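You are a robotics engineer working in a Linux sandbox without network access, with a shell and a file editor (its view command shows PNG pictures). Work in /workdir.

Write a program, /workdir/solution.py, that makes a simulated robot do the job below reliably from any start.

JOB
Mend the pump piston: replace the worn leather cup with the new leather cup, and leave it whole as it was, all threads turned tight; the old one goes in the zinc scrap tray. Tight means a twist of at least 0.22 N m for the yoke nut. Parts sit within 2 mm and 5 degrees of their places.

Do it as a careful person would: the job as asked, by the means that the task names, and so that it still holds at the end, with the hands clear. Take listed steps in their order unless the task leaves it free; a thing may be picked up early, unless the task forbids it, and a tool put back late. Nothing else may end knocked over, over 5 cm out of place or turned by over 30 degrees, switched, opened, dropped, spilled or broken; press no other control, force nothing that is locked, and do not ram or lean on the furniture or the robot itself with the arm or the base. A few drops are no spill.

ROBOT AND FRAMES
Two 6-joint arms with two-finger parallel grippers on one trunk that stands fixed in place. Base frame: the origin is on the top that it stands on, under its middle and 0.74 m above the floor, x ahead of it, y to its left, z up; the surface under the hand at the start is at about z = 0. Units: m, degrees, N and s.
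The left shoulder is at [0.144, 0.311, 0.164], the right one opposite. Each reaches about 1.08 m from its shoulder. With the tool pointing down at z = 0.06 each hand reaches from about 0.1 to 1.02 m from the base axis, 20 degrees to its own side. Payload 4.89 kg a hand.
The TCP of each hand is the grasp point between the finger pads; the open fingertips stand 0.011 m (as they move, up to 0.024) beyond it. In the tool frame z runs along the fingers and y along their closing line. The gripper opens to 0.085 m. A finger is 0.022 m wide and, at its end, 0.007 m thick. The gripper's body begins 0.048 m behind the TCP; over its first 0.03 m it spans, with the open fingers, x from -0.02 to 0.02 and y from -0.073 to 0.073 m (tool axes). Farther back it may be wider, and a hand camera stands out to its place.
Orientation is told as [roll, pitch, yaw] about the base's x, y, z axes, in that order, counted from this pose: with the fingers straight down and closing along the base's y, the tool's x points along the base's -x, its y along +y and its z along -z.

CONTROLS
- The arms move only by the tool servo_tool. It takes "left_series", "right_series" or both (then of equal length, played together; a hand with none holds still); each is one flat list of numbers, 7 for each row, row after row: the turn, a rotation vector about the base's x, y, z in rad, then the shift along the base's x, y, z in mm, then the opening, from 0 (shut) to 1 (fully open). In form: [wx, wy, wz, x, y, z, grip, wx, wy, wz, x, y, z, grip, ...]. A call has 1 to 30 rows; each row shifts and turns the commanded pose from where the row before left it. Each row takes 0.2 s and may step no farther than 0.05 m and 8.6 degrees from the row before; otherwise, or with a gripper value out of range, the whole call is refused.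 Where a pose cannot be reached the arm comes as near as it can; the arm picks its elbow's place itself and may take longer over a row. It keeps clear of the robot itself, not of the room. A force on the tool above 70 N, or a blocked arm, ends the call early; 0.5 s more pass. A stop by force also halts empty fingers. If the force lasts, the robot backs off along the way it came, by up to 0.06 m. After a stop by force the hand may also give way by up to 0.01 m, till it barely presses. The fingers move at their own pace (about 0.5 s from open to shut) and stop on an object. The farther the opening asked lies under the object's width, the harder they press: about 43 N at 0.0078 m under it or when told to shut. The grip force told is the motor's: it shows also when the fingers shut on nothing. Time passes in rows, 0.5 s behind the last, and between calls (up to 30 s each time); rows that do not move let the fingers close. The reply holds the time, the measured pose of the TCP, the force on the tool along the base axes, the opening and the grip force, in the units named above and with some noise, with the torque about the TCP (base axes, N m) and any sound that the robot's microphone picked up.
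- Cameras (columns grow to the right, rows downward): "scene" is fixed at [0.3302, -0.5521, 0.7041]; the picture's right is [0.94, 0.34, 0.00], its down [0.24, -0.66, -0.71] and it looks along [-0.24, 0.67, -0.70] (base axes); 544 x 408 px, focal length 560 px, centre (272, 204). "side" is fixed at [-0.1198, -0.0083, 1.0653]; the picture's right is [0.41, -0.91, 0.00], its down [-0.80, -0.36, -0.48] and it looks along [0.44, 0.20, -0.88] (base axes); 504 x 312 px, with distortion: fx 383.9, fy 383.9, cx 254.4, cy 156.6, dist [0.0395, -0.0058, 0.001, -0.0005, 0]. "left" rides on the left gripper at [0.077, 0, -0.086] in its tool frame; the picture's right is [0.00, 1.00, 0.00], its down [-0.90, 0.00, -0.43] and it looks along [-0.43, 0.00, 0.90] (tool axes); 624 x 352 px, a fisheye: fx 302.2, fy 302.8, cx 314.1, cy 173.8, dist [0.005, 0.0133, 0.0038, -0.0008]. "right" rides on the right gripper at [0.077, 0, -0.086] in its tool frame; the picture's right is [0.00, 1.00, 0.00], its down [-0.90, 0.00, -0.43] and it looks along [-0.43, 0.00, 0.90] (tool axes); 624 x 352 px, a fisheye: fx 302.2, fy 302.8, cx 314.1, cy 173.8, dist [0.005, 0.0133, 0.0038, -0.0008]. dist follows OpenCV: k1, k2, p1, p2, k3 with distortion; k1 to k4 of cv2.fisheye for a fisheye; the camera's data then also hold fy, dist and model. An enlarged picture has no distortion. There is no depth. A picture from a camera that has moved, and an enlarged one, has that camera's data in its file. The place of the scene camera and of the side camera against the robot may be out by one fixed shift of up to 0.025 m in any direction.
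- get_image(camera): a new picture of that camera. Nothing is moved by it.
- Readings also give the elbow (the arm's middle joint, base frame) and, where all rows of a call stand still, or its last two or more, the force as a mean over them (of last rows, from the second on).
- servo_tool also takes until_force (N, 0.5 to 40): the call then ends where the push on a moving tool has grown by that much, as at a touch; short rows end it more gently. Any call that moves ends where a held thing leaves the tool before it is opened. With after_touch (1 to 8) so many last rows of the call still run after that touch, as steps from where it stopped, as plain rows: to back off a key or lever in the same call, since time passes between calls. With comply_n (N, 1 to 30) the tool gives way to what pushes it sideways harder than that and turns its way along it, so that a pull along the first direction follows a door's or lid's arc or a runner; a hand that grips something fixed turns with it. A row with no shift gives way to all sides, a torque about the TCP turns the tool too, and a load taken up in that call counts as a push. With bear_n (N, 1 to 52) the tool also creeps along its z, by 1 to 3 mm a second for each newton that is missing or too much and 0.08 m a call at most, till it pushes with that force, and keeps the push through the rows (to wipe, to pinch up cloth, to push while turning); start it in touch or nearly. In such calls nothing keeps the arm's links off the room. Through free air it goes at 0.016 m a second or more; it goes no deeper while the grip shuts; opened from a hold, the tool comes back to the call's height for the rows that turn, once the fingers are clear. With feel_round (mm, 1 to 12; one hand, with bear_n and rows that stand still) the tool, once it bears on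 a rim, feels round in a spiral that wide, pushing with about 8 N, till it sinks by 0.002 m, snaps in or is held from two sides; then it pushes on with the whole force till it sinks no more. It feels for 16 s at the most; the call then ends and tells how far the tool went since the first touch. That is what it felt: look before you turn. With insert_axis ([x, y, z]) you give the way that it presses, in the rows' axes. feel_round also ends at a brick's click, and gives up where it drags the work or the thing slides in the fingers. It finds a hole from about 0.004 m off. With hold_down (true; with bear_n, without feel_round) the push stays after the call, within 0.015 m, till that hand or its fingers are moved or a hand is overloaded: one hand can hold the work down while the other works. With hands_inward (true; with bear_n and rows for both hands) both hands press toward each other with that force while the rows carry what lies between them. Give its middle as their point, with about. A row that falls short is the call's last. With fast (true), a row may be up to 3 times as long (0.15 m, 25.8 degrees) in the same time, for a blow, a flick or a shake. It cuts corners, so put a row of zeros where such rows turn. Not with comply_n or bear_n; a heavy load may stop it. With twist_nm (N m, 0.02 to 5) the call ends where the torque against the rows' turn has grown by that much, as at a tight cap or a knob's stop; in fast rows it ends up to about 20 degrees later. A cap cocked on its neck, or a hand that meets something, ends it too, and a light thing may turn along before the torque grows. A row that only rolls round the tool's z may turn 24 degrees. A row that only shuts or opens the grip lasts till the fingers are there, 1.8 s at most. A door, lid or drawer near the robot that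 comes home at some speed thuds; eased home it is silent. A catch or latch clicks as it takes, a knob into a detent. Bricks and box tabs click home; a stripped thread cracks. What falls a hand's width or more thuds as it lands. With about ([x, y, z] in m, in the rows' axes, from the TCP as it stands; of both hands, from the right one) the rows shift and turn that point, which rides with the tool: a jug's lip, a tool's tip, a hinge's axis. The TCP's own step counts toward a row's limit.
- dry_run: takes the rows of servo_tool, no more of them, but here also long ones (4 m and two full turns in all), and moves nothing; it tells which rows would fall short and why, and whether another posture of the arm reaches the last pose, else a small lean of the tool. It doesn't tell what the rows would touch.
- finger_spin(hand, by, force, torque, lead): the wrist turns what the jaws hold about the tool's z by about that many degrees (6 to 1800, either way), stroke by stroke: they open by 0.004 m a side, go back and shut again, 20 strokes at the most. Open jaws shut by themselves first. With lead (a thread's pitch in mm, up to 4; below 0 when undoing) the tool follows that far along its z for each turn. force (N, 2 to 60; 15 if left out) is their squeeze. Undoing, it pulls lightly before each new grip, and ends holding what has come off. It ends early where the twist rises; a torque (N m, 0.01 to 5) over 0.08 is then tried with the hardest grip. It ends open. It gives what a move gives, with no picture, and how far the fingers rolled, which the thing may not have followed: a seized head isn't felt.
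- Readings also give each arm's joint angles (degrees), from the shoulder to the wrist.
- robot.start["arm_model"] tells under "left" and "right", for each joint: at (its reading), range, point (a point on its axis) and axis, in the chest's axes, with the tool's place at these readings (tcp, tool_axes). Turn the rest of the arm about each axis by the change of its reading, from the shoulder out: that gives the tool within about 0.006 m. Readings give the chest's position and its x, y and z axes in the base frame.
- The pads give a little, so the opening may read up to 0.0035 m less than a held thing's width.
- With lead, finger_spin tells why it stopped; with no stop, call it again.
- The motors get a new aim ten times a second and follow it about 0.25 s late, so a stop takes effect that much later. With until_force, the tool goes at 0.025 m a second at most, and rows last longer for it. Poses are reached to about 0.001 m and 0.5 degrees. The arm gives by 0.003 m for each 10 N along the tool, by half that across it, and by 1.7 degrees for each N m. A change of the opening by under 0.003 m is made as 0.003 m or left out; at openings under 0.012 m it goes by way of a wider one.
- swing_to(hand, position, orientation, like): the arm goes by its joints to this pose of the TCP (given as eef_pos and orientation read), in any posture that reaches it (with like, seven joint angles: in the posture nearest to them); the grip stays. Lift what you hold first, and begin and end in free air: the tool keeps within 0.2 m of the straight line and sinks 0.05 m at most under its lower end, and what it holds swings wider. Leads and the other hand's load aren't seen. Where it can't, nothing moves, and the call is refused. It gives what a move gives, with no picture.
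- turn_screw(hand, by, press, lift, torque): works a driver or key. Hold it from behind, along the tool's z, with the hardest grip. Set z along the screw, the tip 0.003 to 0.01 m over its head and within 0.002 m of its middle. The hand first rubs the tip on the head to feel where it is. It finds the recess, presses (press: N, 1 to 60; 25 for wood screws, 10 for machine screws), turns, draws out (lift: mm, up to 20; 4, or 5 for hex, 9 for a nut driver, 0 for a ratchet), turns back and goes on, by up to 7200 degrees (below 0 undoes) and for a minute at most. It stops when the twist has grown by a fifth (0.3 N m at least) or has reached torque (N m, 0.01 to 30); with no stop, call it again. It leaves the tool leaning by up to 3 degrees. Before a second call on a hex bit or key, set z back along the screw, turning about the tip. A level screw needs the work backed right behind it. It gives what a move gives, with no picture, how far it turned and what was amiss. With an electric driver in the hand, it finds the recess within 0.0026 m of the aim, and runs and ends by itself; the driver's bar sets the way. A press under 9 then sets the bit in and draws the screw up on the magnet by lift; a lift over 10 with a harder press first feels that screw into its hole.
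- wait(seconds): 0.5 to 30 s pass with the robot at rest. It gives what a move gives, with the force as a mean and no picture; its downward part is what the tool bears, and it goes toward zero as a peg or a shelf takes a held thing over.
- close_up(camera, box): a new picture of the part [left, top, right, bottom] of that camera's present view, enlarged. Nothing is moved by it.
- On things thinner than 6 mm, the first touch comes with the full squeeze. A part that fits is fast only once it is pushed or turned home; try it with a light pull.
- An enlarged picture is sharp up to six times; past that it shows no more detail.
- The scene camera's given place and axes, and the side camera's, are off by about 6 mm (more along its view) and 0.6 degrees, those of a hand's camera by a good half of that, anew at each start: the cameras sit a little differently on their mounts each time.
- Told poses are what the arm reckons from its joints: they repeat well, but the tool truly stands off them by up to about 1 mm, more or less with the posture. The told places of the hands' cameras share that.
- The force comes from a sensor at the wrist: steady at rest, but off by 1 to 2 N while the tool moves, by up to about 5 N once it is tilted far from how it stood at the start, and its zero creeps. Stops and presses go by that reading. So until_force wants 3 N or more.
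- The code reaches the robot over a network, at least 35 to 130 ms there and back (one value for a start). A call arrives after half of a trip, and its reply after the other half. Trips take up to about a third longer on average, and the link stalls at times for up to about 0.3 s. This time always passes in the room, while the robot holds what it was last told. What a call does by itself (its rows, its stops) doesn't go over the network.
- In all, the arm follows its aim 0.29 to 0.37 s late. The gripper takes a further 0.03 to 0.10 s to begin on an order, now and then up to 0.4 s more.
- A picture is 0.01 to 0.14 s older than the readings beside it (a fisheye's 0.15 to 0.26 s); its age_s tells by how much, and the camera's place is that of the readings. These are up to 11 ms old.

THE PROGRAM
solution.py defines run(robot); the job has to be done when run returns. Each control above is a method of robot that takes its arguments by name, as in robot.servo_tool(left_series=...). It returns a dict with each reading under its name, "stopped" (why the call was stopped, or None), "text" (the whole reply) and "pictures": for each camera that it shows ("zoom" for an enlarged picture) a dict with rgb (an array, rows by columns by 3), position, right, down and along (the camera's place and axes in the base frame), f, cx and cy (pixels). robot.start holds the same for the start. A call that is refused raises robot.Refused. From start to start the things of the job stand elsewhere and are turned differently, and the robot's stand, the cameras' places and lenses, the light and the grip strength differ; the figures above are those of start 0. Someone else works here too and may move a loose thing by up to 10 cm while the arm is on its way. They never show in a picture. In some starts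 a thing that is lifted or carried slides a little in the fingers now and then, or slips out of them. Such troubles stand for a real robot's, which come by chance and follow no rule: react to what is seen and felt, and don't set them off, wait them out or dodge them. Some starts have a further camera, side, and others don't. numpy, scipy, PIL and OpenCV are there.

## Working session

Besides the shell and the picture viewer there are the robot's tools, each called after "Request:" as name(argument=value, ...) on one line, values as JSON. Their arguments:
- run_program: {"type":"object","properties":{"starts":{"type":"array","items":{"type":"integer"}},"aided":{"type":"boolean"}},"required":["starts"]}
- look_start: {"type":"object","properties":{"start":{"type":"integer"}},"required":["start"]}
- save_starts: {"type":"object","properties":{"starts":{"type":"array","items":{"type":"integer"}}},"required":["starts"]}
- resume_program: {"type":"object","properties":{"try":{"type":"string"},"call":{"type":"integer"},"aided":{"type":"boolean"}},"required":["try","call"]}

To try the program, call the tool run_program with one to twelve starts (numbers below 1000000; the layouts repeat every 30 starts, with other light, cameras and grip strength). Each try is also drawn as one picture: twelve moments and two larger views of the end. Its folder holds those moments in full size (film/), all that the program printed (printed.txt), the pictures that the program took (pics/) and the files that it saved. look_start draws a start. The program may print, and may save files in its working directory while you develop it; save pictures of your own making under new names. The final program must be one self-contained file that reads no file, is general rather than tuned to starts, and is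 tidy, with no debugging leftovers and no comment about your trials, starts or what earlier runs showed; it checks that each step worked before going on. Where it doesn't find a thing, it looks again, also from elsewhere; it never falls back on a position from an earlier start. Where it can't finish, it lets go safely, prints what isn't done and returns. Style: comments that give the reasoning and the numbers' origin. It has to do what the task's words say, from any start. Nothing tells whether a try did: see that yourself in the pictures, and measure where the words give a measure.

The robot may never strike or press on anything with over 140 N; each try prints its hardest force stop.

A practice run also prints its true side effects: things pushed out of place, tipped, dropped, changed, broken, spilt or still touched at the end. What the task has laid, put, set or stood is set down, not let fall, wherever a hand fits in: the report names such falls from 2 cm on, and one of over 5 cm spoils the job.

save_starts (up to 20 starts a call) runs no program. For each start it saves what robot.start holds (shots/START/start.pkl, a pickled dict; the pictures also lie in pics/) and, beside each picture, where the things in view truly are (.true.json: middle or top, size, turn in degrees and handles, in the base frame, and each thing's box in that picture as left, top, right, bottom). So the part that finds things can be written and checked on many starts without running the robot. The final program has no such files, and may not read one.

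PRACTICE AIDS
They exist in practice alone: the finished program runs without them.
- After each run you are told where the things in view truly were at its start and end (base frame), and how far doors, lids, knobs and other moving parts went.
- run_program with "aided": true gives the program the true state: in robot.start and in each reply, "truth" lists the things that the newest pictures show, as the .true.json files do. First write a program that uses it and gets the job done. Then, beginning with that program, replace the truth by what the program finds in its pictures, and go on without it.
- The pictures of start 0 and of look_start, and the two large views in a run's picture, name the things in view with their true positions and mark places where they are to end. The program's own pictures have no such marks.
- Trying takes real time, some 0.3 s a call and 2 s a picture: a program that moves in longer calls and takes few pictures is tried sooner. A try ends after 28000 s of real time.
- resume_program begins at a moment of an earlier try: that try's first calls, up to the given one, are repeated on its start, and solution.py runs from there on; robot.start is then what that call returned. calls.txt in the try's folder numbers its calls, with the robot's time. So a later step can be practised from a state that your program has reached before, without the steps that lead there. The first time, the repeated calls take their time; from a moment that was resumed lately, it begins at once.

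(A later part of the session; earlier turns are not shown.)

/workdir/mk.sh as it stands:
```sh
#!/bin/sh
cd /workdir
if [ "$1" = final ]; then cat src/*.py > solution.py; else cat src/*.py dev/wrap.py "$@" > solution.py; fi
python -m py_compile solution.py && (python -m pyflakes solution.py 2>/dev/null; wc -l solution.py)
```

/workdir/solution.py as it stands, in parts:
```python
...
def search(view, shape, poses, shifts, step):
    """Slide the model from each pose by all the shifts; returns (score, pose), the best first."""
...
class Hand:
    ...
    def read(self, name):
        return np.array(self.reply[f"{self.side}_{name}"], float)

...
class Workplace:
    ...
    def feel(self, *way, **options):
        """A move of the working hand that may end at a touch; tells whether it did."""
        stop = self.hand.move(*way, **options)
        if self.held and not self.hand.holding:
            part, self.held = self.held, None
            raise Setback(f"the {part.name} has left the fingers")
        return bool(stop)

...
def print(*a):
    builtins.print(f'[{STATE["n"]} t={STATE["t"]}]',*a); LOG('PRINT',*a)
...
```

```bash
cd /workdir && for r in 120 121 128; do echo == $r; grep -B5 "has left the fingers" runs/053_start$r/log.txt | cut -c1-300; done; python - <<'E'
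import glob,re,collections
# where do natural slips occur, over all logged non-torture runs
c=collections.Counter()
for f in sorted(glob.glob('/workdir/runs/0[2-5]*/log.txt')):
    src=open(f.replace('log.txt','solution.py')).read()
    if 'TORT' in src or 'tort' in src.lower().replace('distort',''): continue
    L=open(f).read().split('\n')
    for i,l in enumerate(L):
        if 'has left the fingers' in l:
            ctx=[x for x in L[:i] if x.startswith('## ')][-1]
            m=re.search(r'\[(.*?)\].*?-> \[(.*?)\]',L[i-1])
            print(f.split('/')[3],l[19:33],ctx,m and m[1],'|',m and m[2])
E
```

```text
== 120
    has_colour new leather cup True [ 0.88 -0.45]
196 servo r t=292.9 3 [-0.1, -0.3, 0.0] g72 {'until_force': 4} -> [80.3, 117.7, 22.0] [0.0, 0.1, -79.8] F [-0.4, -0.2, -0.6] T 0.0 72.0 0.1
197 servo r t=294.0 1 [0.0, 0.0, 0.0] g52  -> [80.4, 117.8, 22.4] [0.0, 0.1, -79.8] F [-0.4, -0.3, 1.3] T 0.01 54.4 2.9
198 servo r t=295.3 3 [0.0, 0.0, 0.0] g52  -> [80.4, 117.8, 22.4] [0.0, 0.1, -79.8] F [-0.4, -0.3, 1.3] T 0.0 54.4 3.4
199 servo r t=297.2 2 [0.0, 0.0, 40.0] g52 {'until_force': 20} -> [79.6, 117.2, 57.8] [0.0, 0.1, -79.8] F [0.2, -0.8, -1.0] T -0.02 52.8 0.1 stopped in row 2 (right hand): the held thing left the tool; the commanded pose is now the measured one
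PRINT Setback: the new leather cup has left the fingers.
== 121
115 servo r t=228.5 1 [0.1, 0.0, -34.2] g55  -> [200.0, 50.4, 131.3] [0.3, -0.2, 158.1] F [0.0, 0.3, -0.3] T 0.0 55.2 0.1
116 servo r t=230.5 1 [0.1, -0.1, -30.1] g55 {'until_force': 6} -> [200.2, 50.5, 100.4] [0.2, 0.0, 158.5] F [-0.7, 0.2, 0.2] T 0.02 55.2 0.0
117 servo r t=231.6 1 [0.0, 0.0, 0.0] g20  -> [200.2, 50.3, 100.7] [0.2, 0.0, 158.5] F [-1.4, 0.2, 0.5] T 0.02 34.4 32.7
118 servo r t=233.0 3 [0.0, 0.0, 0.0] g20  -> [200.2, 50.4, 100.7] [0.2, 0.0, 158.5] F [-1.3, 0.2, 0.2] T 0.0 34.4 32.8
119 servo r t=235.6 2 [0.0, 0.0, 50.4] g20 {'until_force': 40} -> [200.1, 50.2, 150.8] [0.1, 0.0, 158.5] F [-1.1, 0.3, 0.0] T -0.01 19.9 0.1 stopped in row 2 (right hand): the held thing left the tool; the commanded pose is now the measured one
PRINT Setback: the spreader ring has left the fingers.
== 128
209 servo l t=376.0 3 [0.0, 0.0, 0.0] g24  -> [99.9, -90.1, 26.2] [-0.1, 0.0, 153.7] F [0.0, 0.1, 0.4] T 0.02 36.1 37.0
210 servo l t=378.3 2 [0.0, 0.0, 40.0] g24 {'until_force': 20} -> [99.6, -89.9, 66.1] [-0.1, 0.0, 153.7] F [0.2, -0.2, -1.5] T -0.01 36.1 36.9
## start_nut
## line_up 
211 servo l t=379.7 30 [96.2, 39.2, 99.0] g24  -> [100.7, -90.1, 164.5] [0.1, -0.1, 155.6] F [-0.3, -0.3, -0.1] T 0.01 24.0 0.1 stopped in row 4 (left hand): the held thing left the tool; the commanded pose is now the measured one
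PRINT Setback: the yoke nut has left the fingers.
020_start14 yoke nut has l ## on_piston yoke nut 0.0, 0.0, 0.0 | 301.6, 140.3, 161.2
020_start14 yoke nut has l ## set_down   -266.5, 43.2, 5.6 | 318.9, 118.1, 165.2
020_start14 yoke nut has l ## set_down   3.2, 24.4, 4.9 | 198.8, 143.0, 165.0
020_start14 yoke nut has l ## pick_up yoke nut  0.0, 0.0, 40.0 | 156.1, 102.0, 60.8
020_start14 spreader ring  ## on_piston spreader ring 0.0, 0.0, 0.0 | 294.8, 99.2, 151.5
020_start15 yoke nut has l ## on_piston yoke nut 0.0, 0.0, 0.0 | 299.4, -57.5, 140.4
020_start15 spreader ring  ## on_piston spreader ring 0.0, 0.0, 0.0 | 335.6, -4.4, 176.4
020_start15 worn leather c ## on_piston worn leather cup 0.0, 0.0, 0.0 | 322.1, -9.8, 150.7
020_start15 new leather cu ## pick_up new leather cup  0.0, 0.0, 0.0 | 81.5, -66.0, 89.5
020_start16 yoke nut has l ## on_piston yoke nut 0.0, 0.0, 0.0 | 296.1, 80.6, 146.9
020_start17 yoke nut has l ## on_piston yoke nut 0.0, 0.0, 0.0 | 152.2, -11.2, 146.4
020_start17 spreader ring  ## on_piston spreader ring 0.0, 0.0, 0.0 | 157.9, -18.1, 174.2
020_start19 yoke nut has l ## on_piston yoke nut 0.0, 0.0, 0.0 | 215.5, -67.7, 141.0
020_start19 yoke nut has l ## set_down   19.2, 27.3, 3.3 | 158.6, 24.3, 70.9
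020_start19 yoke nut has l ## set_down   5.7, 27.4, 2.1 | 155.6, 9.3, 165.2
020_start19 spreader ring  ## on_piston spreader ring 0.0, 0.0, 0.0 | 277.1, -39.4, 170.5
020_start19 worn leather c ## on_piston worn leather cup 0.0, 0.0, 0.0 | 282.9, -69.1, 150.6
020_start19 new leather cu ## pick_up new leather cup  0.0, 0.0, 0.0 | 308.2, 114.0, 64.3
020_start30 yoke nut has l ## on_piston yoke nut 0.0, 0.0, 0.0 | 167.6, 116.2, 138.8
020_start37 yoke nut has l ## on_piston yoke nut 0.0, 0.0, 0.0 | 191.1, 91.1, 161.8
020_start43 yoke nut has l ## on_piston yoke nut 0.0, 0.0, 0.0 | 339.2, 85.2, 139.2
020_start43 spreader ring  ## on_piston spreader ring 0.0, 0.0, 0.0 | 320.9, 71.9, 167.1
020_start43 spreader ring  ## pick_up spreader ring  0.0, 0.0, 40.0 | 405.2, 114.8, 66.2
020_start43 worn leather c ## on_piston worn leather cup 0.0, 0.0, 0.0 | 258.4, 40.7, 155.0
020_start43 new leather cu ## pick_up new leather cup  0.0, 0.0, 0.0 | 326.3, 204.9, 76.3
020_start43 yoke nut has l ## line_up  96.2, 0.1, 99.1 | 200.8, 50.1, 164.4
024_start17 yoke nut has l ## line_up  -100.3, 19.8, 86.1 | 253.2, -10.2, 165.2
025_start12 yoke nut has l ## line_up  -19.5, -159.9, 86.0 | 217.2, 144.4, 164.0
033_start13 yoke nut has l ## on_piston yoke nut 0.0, 0.0, 0.0 | 337.7, 68.9, 141.6
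033_start13 spreader ring  ## on_piston spreader ring 0.0, 0.0, 0.0 | 355.2, 38.7, 156.3
033_start13 worn leather c ## on_piston worn leather cup 0.0, 0.0, 0.0 | 293.9, 45.2, 147.8
033_start16 yoke nut has l ## on_piston yoke nut 0.0, 0.0, 0.0 | 249.2, 71.6, 146.9
033_start16 spreader ring  ## on_piston spreader ring 0.0, 0.0, 0.0 | 260.3, 126.1, 177.9
033_start16 worn leather c ## on_piston worn leather cup 0.0, 0.0, 0.0 | 306.0, 102.7, 161.6
033_start16 new leather cu ## pick_up new leather cup  0.0, 0.0, 0.0 | 221.1, 265.2, 75.4
033_start37 yoke nut has l ## on_piston yoke nut 0.0, 0.0, 0.0 | 246.2, 123.9, 156.2
033_start37 spreader ring  ## on_piston spreader ring 0.0, 0.0, 0.0 | 179.9, 139.6, 178.3
033_start37 worn leather c ## on_piston worn leather cup 0.0, 0.0, 0.0 | 185.0, 98.8, 138.2
033_start37 new leather cu ## pick_up new leather cup  0.0, 0.0, 0.0 | 236.4, 416.9, 92.2
033_start47 yoke nut has l ## on_piston yoke nut 0.0, 0.0, 0.0 | 207.5, -7.3, 151.7
033_start47 spreader ring  ## on_piston spreader ring 0.0, 0.0, 0.0 | 187.6, -12.7, 171.9
033_start47 worn leather c ## on_piston worn leather cup 0.0, 0.0, 0.0 | 195.0, 26.8, 143.3
033_start60 yoke nut has l ## on_piston yoke nut 0.0, 0.0, 0.0 | 179.4, 148.7, 153.3
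033_start60 spreader ring  ## on_piston spreader ring 0.0, 0.0, 0.0 | 229.2, 194.8, 166.8
033_start60 worn leather c ## on_piston worn leather cup 0.0, 0.0, 0.0 | 163.0, 154.6, 160.1
033_start60 new leather cu ## pick_up new leather cup  0.0, 0.0, 0.0 | 86.5, 111.2, 71.6
033_start64 yoke nut has l ## on_piston yoke nut 0.0, 0.0, 0.0 | 357.8, 113.4, 166.5
033_start64 spreader ring  ## on_piston spreader ring 0.0, 0.0, 0.0 | 291.7, 122.4, 161.2
033_start64 worn leather c ## on_piston worn leather cup 0.0, 0.0, 0.0 | 248.8, 87.7, 152.3
033_start64 new leather cu ## pick_up new leather cup  0.0, 0.0, 0.0 | 338.3, 399.4, 88.1
038_start13 yoke nut has l ## on_piston yoke nut 0.0, 0.0, 0.0 | 337.3, 68.9, 141.4
038_start13 spreader ring  ## on_piston spreader ring 0.0, 0.0, 0.0 | 355.1, 38.1, 155.5
038_start13 worn leather c ## on_piston worn leather cup 0.0, 0.0, 0.0 | 293.4, 45.4, 148.2
038_start13 new leather cu ## pick_up new leather cup  0.0, 0.0, 0.0 | 285.6, 186.8, 84.5
038_start37 yoke nut has l ## on_piston yoke nut 0.0, 0.0, 0.0 | 190.5, 120.7, 162.1
038_start37 spreader ring  ## on_piston spreader ring 0.0, 0.0, 0.0 | 151.3, 88.4, 150.9
038_start37 spreader ring  ## set_down   -3.3, 2.4, -83.7 | 84.4, 128.2, 165.1
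038_start37 worn leather c ## on_piston worn leather cup 0.0, 0.0, 0.0 | 207.3, 128.7, 159.2
038_start37 new leather cu ## pick_up new leather cup  0.0, 0.0, 0.0 | 200.5, 348.6, 91.1
038_start37 spreader ring  ## line_up  102.4, -20.8, 86.0 | 100.3, 119.8, 164.3
038_start47 yoke nut has l ## on_piston yoke nut 0.0, 0.0, 0.0 | 209.1, -6.8, 151.7
038_start47 spreader ring  ## on_piston spreader ring 0.0, 0.0, 0.0 | 187.6, -13.1, 171.5
038_start47 worn leather c ## on_piston worn leather cup 0.0, 0.0, 0.0 | 195.0, 26.7, 144.1
038_start47 new leather cu ## pick_up new leather cup  0.0, 0.0, 0.0 | 308.8, 115.3, 71.2
038_start60 yoke nut has l ## on_piston yoke nut 0.0, 0.0, 0.0 | 180.4, 148.4, 153.7
038_start60 spreader ring  ## on_piston spreader ring 0.0, 0.0, 0.0 | 228.5, 195.1, 166.9
038_start60 worn leather c ## on_piston worn leather cup 0.0, 0.0, 0.0 | 163.0, 154.6, 159.7
038_start64 yoke nut has l ## on_piston yoke nut 0.0, 0.0, 0.0 | 326.0, 71.6, 163.7
038_start64 spreader ring  ## on_piston spreader ring 0.0, 0.0, 0.0 | 290.5, 138.4, 154.2
038_start64 worn leather c ## on_piston worn leather cup 0.0, 0.0, 0.0 | 251.7, 105.3, 162.1
038_start64 new leather cu ## pick_up new leather cup  0.0, 0.0, 0.0 | 250.9, 348.6, 69.3
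038_start64 spreader ring  ## pick_up spreader ring  0.0, 0.0, 40.0 | 194.6, 123.9, 76.6
038_start78 yoke nut has l ## on_piston yoke nut 0.0, 0.0, 0.0 | 201.6, -65.6, 154.8
038_start78 spreader ring  ## on_piston spreader ring 0.0, 0.0, 0.0 | 197.3, -93.0, 152.7
038_start78 worn leather c ## on_piston worn leather cup 0.0, 0.0, 0.0 | 240.5, -18.9, 150.1
038_start78 new leather cu ## pick_up new leather cup  0.0, 0.0, 0.0 | 90.0, 90.6, 79.7
048_start9 spreader ring  ## set_down   -80.3, 120.2, -66.4 | 219.2, 170.3, 113.2
051_start65 yoke nut has l ## set_down   20.1, 159.9, -67.0 | 320.3, 260.9, 81.1
053_start120 new leather cu ## pick_up new leather cup  0.0, 0.0, 40.0 | 79.6, 117.2, 57.8
053_start121 spreader ring  ## on_piston spreader ring 0.0, 0.0, 50.4 | 200.1, 50.2, 150.8
053_start128 yoke nut has l ## line_up  96.2, 39.2, 99.0 | 100.7, -90.1, 164.5
```

```bash
cd /workdir && ./mk.sh final && cmp solution.py final_a.py
```

```text
1598 solution.py
```

Request:
run_program(starts=[20,21,22,23,24,25,26,27,28,29])

```text
start 20: the program ran to its end; ended at 533 s after 326 calls; force stops 0; side effects: none; picture: runs/054_start20/film.png
truly, at the start (base frame, m): new leather cup middle [0.281, 0.015, 0.009], turned 50.0 degrees; spreader ring middle [0.2, 0.05, 0.076], turned -90.0 degrees; yoke nut middle [0.2, 0.05, 0.11], turned -90.0 degrees; worn leather cup middle [0.2, 0.05, 0.067], turned -90.0 degrees; scrap top [0.2, -0.2, 0.004], turned -90.0 degrees; oil can middle [0.42, -0.31, 0.093], turned -75.0 degrees; leaflet middle [0.472, 0.05, 0.133], turned -89.0 degrees; tool box lid middle [0.519, 0.5, 0.167], turned to -0.0 degrees (shut 0.0, open 105.0); wooden mallet middle [0.59, -0.4, 0.03], turned -86.0 degrees; wood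 varnish tin middle [0.36, -0.52, 0.059], turned -90.0 degrees
truly, at the end (base frame, m): new leather cup middle [0.2, 0.05, 0.067], turned 50.0 degrees; spreader ring middle [0.2, 0.05, 0.076], turned 111.0 degrees; yoke nut middle [0.2, 0.05, 0.11], turned 91.0 degrees; worn leather cup middle [0.2, -0.198, 0.013], turned -90.0 degrees; scrap top [0.2, -0.2, 0.004], turned -90.0 degrees; leaflet middle [0.472, 0.05, 0.133], turned -89.0 degrees
truly, parts that move: tool box lid turns from 0 (shut) to 105 (open) degrees: -0 at the start, -0 to -0 on the way, -0 at the end
Done: new cup fitted, ring and nut back on and tight, worn cup in the tray.

start 21: the program ran to its end; ended at 553 s after 346 calls; force stops 0; side effects: none; picture: runs/054_start21/film.png
truly, at the start (base frame, m): new leather cup middle [0.163, 0.107, 0.009], turned -33.0 degrees; spreader ring middle [0.25, 0.0, 0.076], turned -90.0 degrees; yoke nut middle [0.25, 0.0, 0.11], turned -90.0 degrees; worn leather cup middle [0.25, 0.0, 0.067], turned -90.0 degrees; scrap top [0.25, -0.25, 0.004], turned -90.0 degrees; tool box lid middle [0.569, 0.45, 0.167], turned to -0.0 degrees (shut 0.0, open 105.0); oil can middle [0.47, -0.36, 0.093], turned -75.0 degrees; tool box middle [0.57, 0.45, 0.062], turned -92.0 degrees; leaflet middle [0.496, -0.006, 0.133], turned -85.0 degrees; wood varnish tin middle [0.41, -0.57, 0.059], turned -90.0 degrees; zinc scrap tray middle [0.25, -0.25, 0.011], turned -90.0 degrees; pipe wrench middle [0.38, 0.47, 0.015], turned -84.0 degrees; wooden mallet middle [0.64, -0.45, 0.03], turned -86.0 degrees
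truly, at the end (base frame, m): new leather cup middle [0.25, 0.0, 0.067], turned -43.0 degrees; spreader ring middle [0.25, 0.0, 0.076], turned -91.0 degrees; yoke nut middle [0.25, 0.0, 0.11], turned 80.0 degrees; worn leather cup middle [0.249, -0.251, 0.013], turned -89.0 degrees; scrap top [0.25, -0.25, 0.004], turned -90.0 degrees; leaflet middle [0.496, -0.006, 0.133], turned -85.0 degrees
truly, parts that move: tool box lid turns from 0 (shut) to 105 (open) degrees: -0 at the start, -0 to -0 on the way, -0 at the end
Done: new cup fitted, ring and nut back on and tight, worn cup in the tray.

start 22: the program ran to its end; ended at 617 s after 374 calls; force stops 0; side effects: none; picture: runs/054_start22/film.png
truly, at the start (base frame, m): new leather cup middle [0.175, 0.277, 0.009], turned 118.0 degrees; spreader ring middle [0.2, 0.05, 0.076], turned -90.0 degrees; yoke nut middle [0.2, 0.05, 0.11], turned -90.0 degrees; worn leather cup middle [0.2, 0.05, 0.067], turned -90.0 degrees; scrap top [0.2, -0.2, 0.004], turned -90.0 degrees; tool box lid middle [0.519, 0.5, 0.167], turned to -0.0 degrees (shut 0.0, open 105.0); leaflet middle [0.488, 0.038, 0.133], turned -77.0 degrees; tool box middle [0.52, 0.5, 0.062], turned -92.0 degrees; pipe wrench middle [0.33, 0.52, 0.015], turned -84.0 degrees; oil can middle [0.42, -0.31, 0.093], turned -75.0 degrees
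truly, at the end (base frame, m): new leather cup middle [0.201, 0.05, 0.067], turned 117.0 degrees; spreader ring middle [0.2, 0.05, 0.076], turned 136.0 degrees; yoke nut middle [0.2, 0.05, 0.11], turned 94.0 degrees; worn leather cup middle [0.201, -0.201, 0.013], turned -93.0 degrees; scrap top [0.2, -0.2, 0.004], turned -90.0 degrees; leaflet middle [0.488, 0.038, 0.133], turned -77.0 degrees
truly, parts that move: tool box lid turns from 0 (shut) to 105 (open) degrees: -0 at the start, -0 to -0 on the way, -0 at the end
Setback: the spreader ring has left the fingers.
Done: new cup fitted, ring and nut back on and tight, worn cup in the tray.

start 23: the program ran to its end; ended at 558 s after 321 calls; force stops 0; side effects: none; picture: runs/054_start23/film.png
truly, at the start (base frame, m): new leather cup middle [0.329, 0.141, 0.009], turned 121.0 degrees; spreader ring middle [0.25, 0.0, 0.076], turned -90.0 degrees; yoke nut middle [0.25, 0.0, 0.11], turned -90.0 degrees; worn leather cup middle [0.25, 0.0, 0.067], turned -90.0 degrees; scrap top [0.25, -0.25, 0.004], turned -90.0 degrees; tool box lid middle [0.569, 0.45, 0.167], turned to -0.0 degrees (shut 0.0, open 105.0); oil can middle [0.47, -0.36, 0.093], turned -75.0 degrees; leaflet middle [0.568, 0.003, 0.133], turned -85.0 degrees; wood varnish tin middle [0.41, -0.57, 0.059], turned -90.0 degrees; tool box middle [0.57, 0.45, 0.062], turned -92.0 degrees; zinc scrap tray middle [0.25, -0.25, 0.011], turned -90.0 degrees
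truly, at the end (base frame, m): new leather cup middle [0.25, 0.001, 0.067], turned 120.0 degrees; spreader ring middle [0.249, 0.0, 0.076], turned 150.0 degrees; yoke nut middle [0.25, 0.0, 0.11], turned 88.0 degrees; worn leather cup middle [0.251, -0.25, 0.013], turned -91.0 degrees; scrap top [0.25, -0.25, 0.004], turned -90.0 degrees; leaflet middle [0.568, 0.003, 0.133], turned -85.0 degrees
truly, parts that move: tool box lid turns from 0 (shut) to 105 (open) degrees: -0 at the start, -0 to -0 on the way, -0 at the end
Done: new cup fitted, ring and nut back on and tight, worn cup in the tray.

start 24: the program ran to its end; ended at 544 s after 314 calls; force stops 0; side effects: none; picture: runs/054_start24/film.png
truly, at the start (base frame, m): new leather cup middle [0.064, 0.144, 0.009], turned -121.0 degrees; spreader ring middle [0.2, 0.1, 0.076], turned -90.0 degrees; yoke nut middle [0.2, 0.1, 0.11], turned -90.0 degrees; worn leather cup middle [0.2, 0.1, 0.067], turned -90.0 degrees; scrap top [0.2, -0.15, 0.004], turned -90.0 degrees; tool box lid middle [0.519, 0.55, 0.167], turned to -0.0 degrees (shut 0.0, open 105.0); leaflet middle [0.508, 0.076, 0.133], turned -92.0 degrees; tool box middle [0.52, 0.55, 0.062], turned -92.0 degrees; pipe wrench middle [0.33, 0.57, 0.015], turned -84.0 degrees; oil can middle [0.42, -0.26, 0.093], turned -75.0 degrees; zinc scrap tray middle [0.2, -0.15, 0.011], turned -90.0 degrees
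truly, at the end (base frame, m): new leather cup middle [0.199, 0.1, 0.067], turned -80.0 degrees; spreader ring middle [0.2, 0.101, 0.076], turned -121.0 degrees; yoke nut middle [0.2, 0.1, 0.11], turned 100.0 degrees; worn leather cup middle [0.2, -0.148, 0.013], turned -90.0 degrees; scrap top [0.2, -0.15, 0.004], turned -90.0 degrees; leaflet middle [0.508, 0.076, 0.133], turned -92.0 degrees; zinc scrap tray middle [0.2, -0.15, 0.011], turned -90.0 degrees
truly, parts that move: tool box lid turns from 0 (shut) to 105 (open) degrees: -0 at the start, -0 to -0 on the way, -0 at the end
Done: new cup fitted, ring and nut back on and tight, worn cup in the tray.

start 25: the program ran to its end; ended at 518 s after 302 calls; force stops 0; side effects: none; picture: runs/054_start25/film.png
truly, at the start (base frame, m): new leather cup middle [0.156, -0.059, 0.009], turned 13.0 degrees; spreader ring middle [0.3, -0.05, 0.076], turned -90.0 degrees; yoke nut middle [0.3, -0.05, 0.11], turned -90.0 degrees; worn leather cup middle [0.3, -0.05, 0.067], turned -90.0 degrees; scrap top [0.3, -0.3, 0.004], turned -90.0 degrees; leaflet middle [0.517, -0.076, 0.133], turned -85.0 degrees; oil can middle [0.52, -0.41, 0.093], turned -75.0 degrees; wood varnish tin middle [0.46, -0.62, 0.059], turned -90.0 degrees; wooden mallet middle [0.69, -0.5, 0.03], turned -86.0 degrees; tool box lid middle [0.619, 0.4, 0.167], turned to -0.0 degrees (shut 0.0, open 105.0)
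truly, at the end (base frame, m): new leather cup middle [0.3, -0.049, 0.067], turned -27.0 degrees; spreader ring middle [0.301, -0.05, 0.076], turned -92.0 degrees; yoke nut middle [0.3, -0.05, 0.11], turned 90.0 degrees; worn leather cup middle [0.3, -0.3, 0.013], turned -80.0 degrees; scrap top [0.3, -0.3, 0.004], turned -90.0 degrees; leaflet middle [0.517, -0.076, 0.133], turned -85.0 degrees
truly, parts that move: tool box lid turns from 0 (shut) to 105 (open) degrees: -0 at the start, -0 to -0 on the way, -0 at the end
Done: new cup fitted, ring and nut back on and tight, worn cup in the tray.

start 26: the program ran to its end; ended at 590 s after 329 calls; force stops 0; side effects: none; picture: runs/054_start26/film.png
truly, at the start (base frame, m): new leather cup middle [0.369, -0.023, 0.009], turned -45.0 degrees; spreader ring middle [0.25, 0.0, 0.076], turned -90.0 degrees; yoke nut middle [0.25, 0.0, 0.11], turned -90.0 degrees; worn leather cup middle [0.25, 0.0, 0.067], turned -90.0 degrees; scrap top [0.25, -0.25, 0.004], turned -90.0 degrees; oil can middle [0.47, -0.36, 0.093], turned -75.0 degrees; leaflet middle [0.553, -0.001, 0.133], turned -91.0 degrees; wooden mallet middle [0.64, -0.45, 0.03], turned -86.0 degrees; wood varnish tin middle [0.41, -0.57, 0.059], turned -90.0 degrees; tool box lid middle [0.569, 0.45, 0.167], turned to -0.0 degrees (shut 0.0, open 105.0)
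truly, at the end (base frame, m): new leather cup middle [0.249, 0.001, 0.067], turned -45.0 degrees; spreader ring middle [0.25, 0.001, 0.076], turned -90.0 degrees; yoke nut middle [0.25, 0.0, 0.11], turned 94.0 degrees; worn leather cup middle [0.251, -0.251, 0.013], turned -89.0 degrees; scrap top [0.25, -0.25, 0.004], turned -90.0 degrees; leaflet middle [0.553, -0.001, 0.133], turned -91.0 degrees
truly, parts that move: tool box lid turns from 0 (shut) to 105 (open) degrees: -0 at the start, -0 to -0 on the way, -0 at the end
Done: new cup fitted, ring and nut back on and tight, worn cup in the tray.

start 27: the program ran to its end; ended at 550 s after 342 calls; force stops 0; side effects: none; picture: runs/054_start27/film.png
truly, at the start (base frame, m): new leather cup middle [0.383, 0.191, 0.009], turned -31.0 degrees; spreader ring middle [0.3, 0.05, 0.076], turned -90.0 degrees; yoke nut middle [0.3, 0.05, 0.11], turned -90.0 degrees; worn leather cup middle [0.3, 0.05, 0.067], turned -90.0 degrees; scrap top [0.3, -0.2, 0.004], turned -90.0 degrees; tool box lid middle [0.619, 0.5, 0.167], turned to -0.0 degrees (shut 0.0, open 105.0); tool box middle [0.62, 0.5, 0.062], turned -92.0 degrees; leaflet middle [0.569, 0.031, 0.133], turned -90.0 degrees; oil can middle [0.52, -0.31, 0.093], turned -75.0 degrees; pipe wrench middle [0.43, 0.52, 0.015], turned -84.0 degrees; zinc scrap tray middle [0.3, -0.2, 0.011], turned -90.0 degrees; wooden mallet middle [0.69, -0.4, 0.03], turned -86.0 degrees
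truly, at the end (base frame, m): new leather cup middle [0.299, 0.05, 0.067], turned -32.0 degrees; spreader ring middle [0.3, 0.05, 0.076], turned -89.0 degrees; yoke nut middle [0.3, 0.05, 0.11], turned -87.0 degrees; worn leather cup middle [0.299, -0.201, 0.013], turned -88.0 degrees; scrap top [0.3, -0.2, 0.004], turned -90.0 degrees; leaflet middle [0.569, 0.031, 0.133], turned -90.0 degrees
truly, parts that move: tool box lid turns from 0 (shut) to 105 (open) degrees: -0 at the start, -0 to -0 on the way, -0 at the end
Done: new cup fitted, ring and nut back on and tight, worn cup in the tray.

start 28: the program ran to its end; ended at 588 s after 335 calls; force stops 0; side effects: none; picture: runs/054_start28/film.png
truly, at the start (base frame, m): new leather cup middle [0.15, 0.109, 0.009], turned -30.0 degrees; spreader ring middle [0.2, -0.05, 0.076], turned -90.0 degrees; yoke nut middle [0.2, -0.05, 0.11], turned -90.0 degrees; worn leather cup middle [0.2, -0.05, 0.067], turned -90.0 degrees; scrap top [0.2, -0.3, 0.004], turned -90.0 degrees; oil can middle [0.42, -0.41, 0.093], turned -75.0 degrees; wooden mallet middle [0.59, -0.5, 0.03], turned -86.0 degrees; wood varnish tin middle [0.36, -0.62, 0.059], turned -90.0 degrees; leaflet middle [0.471, -0.051, 0.133], turned -99.0 degrees
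truly, at the end (base frame, m): new leather cup middle [0.201, -0.05, 0.067], turned -29.0 degrees; spreader ring middle [0.2, -0.05, 0.076], turned -90.0 degrees; yoke nut middle [0.2, -0.05, 0.11], turned -109.0 degrees; worn leather cup middle [0.2, -0.298, 0.013], turned -93.0 degrees; scrap top [0.2, -0.3, 0.004], turned -90.0 degrees; leaflet middle [0.471, -0.051, 0.133], turned -99.0 degrees
truly, parts that move: tool box lid turns from 0 (shut) to 105 (open) degrees: -0 at the start, -0 to -0 on the way, -0 at the end
Setback: the yoke nut has left the fingers.
Done: new cup fitted, ring and nut back on and tight, worn cup in the tray.

start 29: the program ran to its end; ended at 554 s after 314 calls; force stops 0; side effects: none; picture: runs/054_start29/film.png
truly, at the start (base frame, m): new leather cup middle [0.167, 0.121, 0.009], turned -175.0 degrees; spreader ring middle [0.25, 0.15, 0.076], turned -90.0 degrees; yoke nut middle [0.25, 0.15, 0.11], turned -90.0 degrees; worn leather cup middle [0.25, 0.15, 0.067], turned -90.0 degrees; scrap top [0.25, -0.1, 0.004], turned -90.0 degrees; tool box lid middle [0.569, 0.6, 0.167], turned to -0.0 degrees (shut 0.0, open 105.0); leaflet middle [0.513, 0.143, 0.133], turned -91.0 degrees; oil can middle [0.47, -0.21, 0.093], turned -75.0 degrees; tool box middle [0.57, 0.6, 0.062], turned -92.0 degrees; pipe wrench middle [0.38, 0.62, 0.015], turned -84.0 degrees
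truly, at the end (base frame, m): new leather cup middle [0.249, 0.151, 0.067], turned -175.0 degrees; spreader ring middle [0.25, 0.151, 0.076], turned -90.0 degrees; yoke nut middle [0.25, 0.15, 0.11], turned 79.0 degrees; worn leather cup middle [0.249, -0.099, 0.013], turned -90.0 degrees; scrap top [0.25, -0.1, 0.004], turned -90.0 degrees; leaflet middle [0.513, 0.143, 0.133], turned -91.0 degrees; zinc scrap tray middle [0.25, -0.1, 0.011], turned -90.0 degrees
truly, parts that move: tool box lid turns from 0 (shut) to 105 (open) degrees: -0 at the start, -0 to -0 on the way, -0 at the end
Done: new cup fitted, ring and nut back on and tight, worn cup in the tray.
```

```bash
cd /workdir && ls runs/054_start20/pics | tail -14 | tr '\n' ' '; python - <<'E'
import cv2,glob,numpy as np,json
tiles=[]
for s in range(20,30):
    fs=sorted(glob.glob(f'runs/054_start{s}/pics/*.png')+glob.glob(f'runs/054_start{s}/pics/*.jpg'))
    wide=[i for i,f in enumerate(fs) if 'zoom' not in f]
    last=len(fs)-1
    # last nut view = zoom just before the closing look at the tray
    k=[i for i in wide if i>last-8][0]-1
    t=np.vstack([cv2.resize(cv2.imread(fs[i]),(280,280)) for i in (k,last)])
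    tiles.append(cv2.putText(t,str(s),(5,25),0,0.8,(0,0,255),2))
cv2.imwrite('pics/ends_054.png',np.vstack([np.hstack(tiles[:5]),np.hstack(tiles[5:])]))
E
```

```text
252_zoom.json 252_zoom.png 308_zoom.json 308_zoom.png 356_zoom.json 356_zoom.png 360_right.json 360_right.png 361_zoom.json 361_zoom.png 364_right.json 364_right.png 365_zoom.json 365_zoom.png 
```

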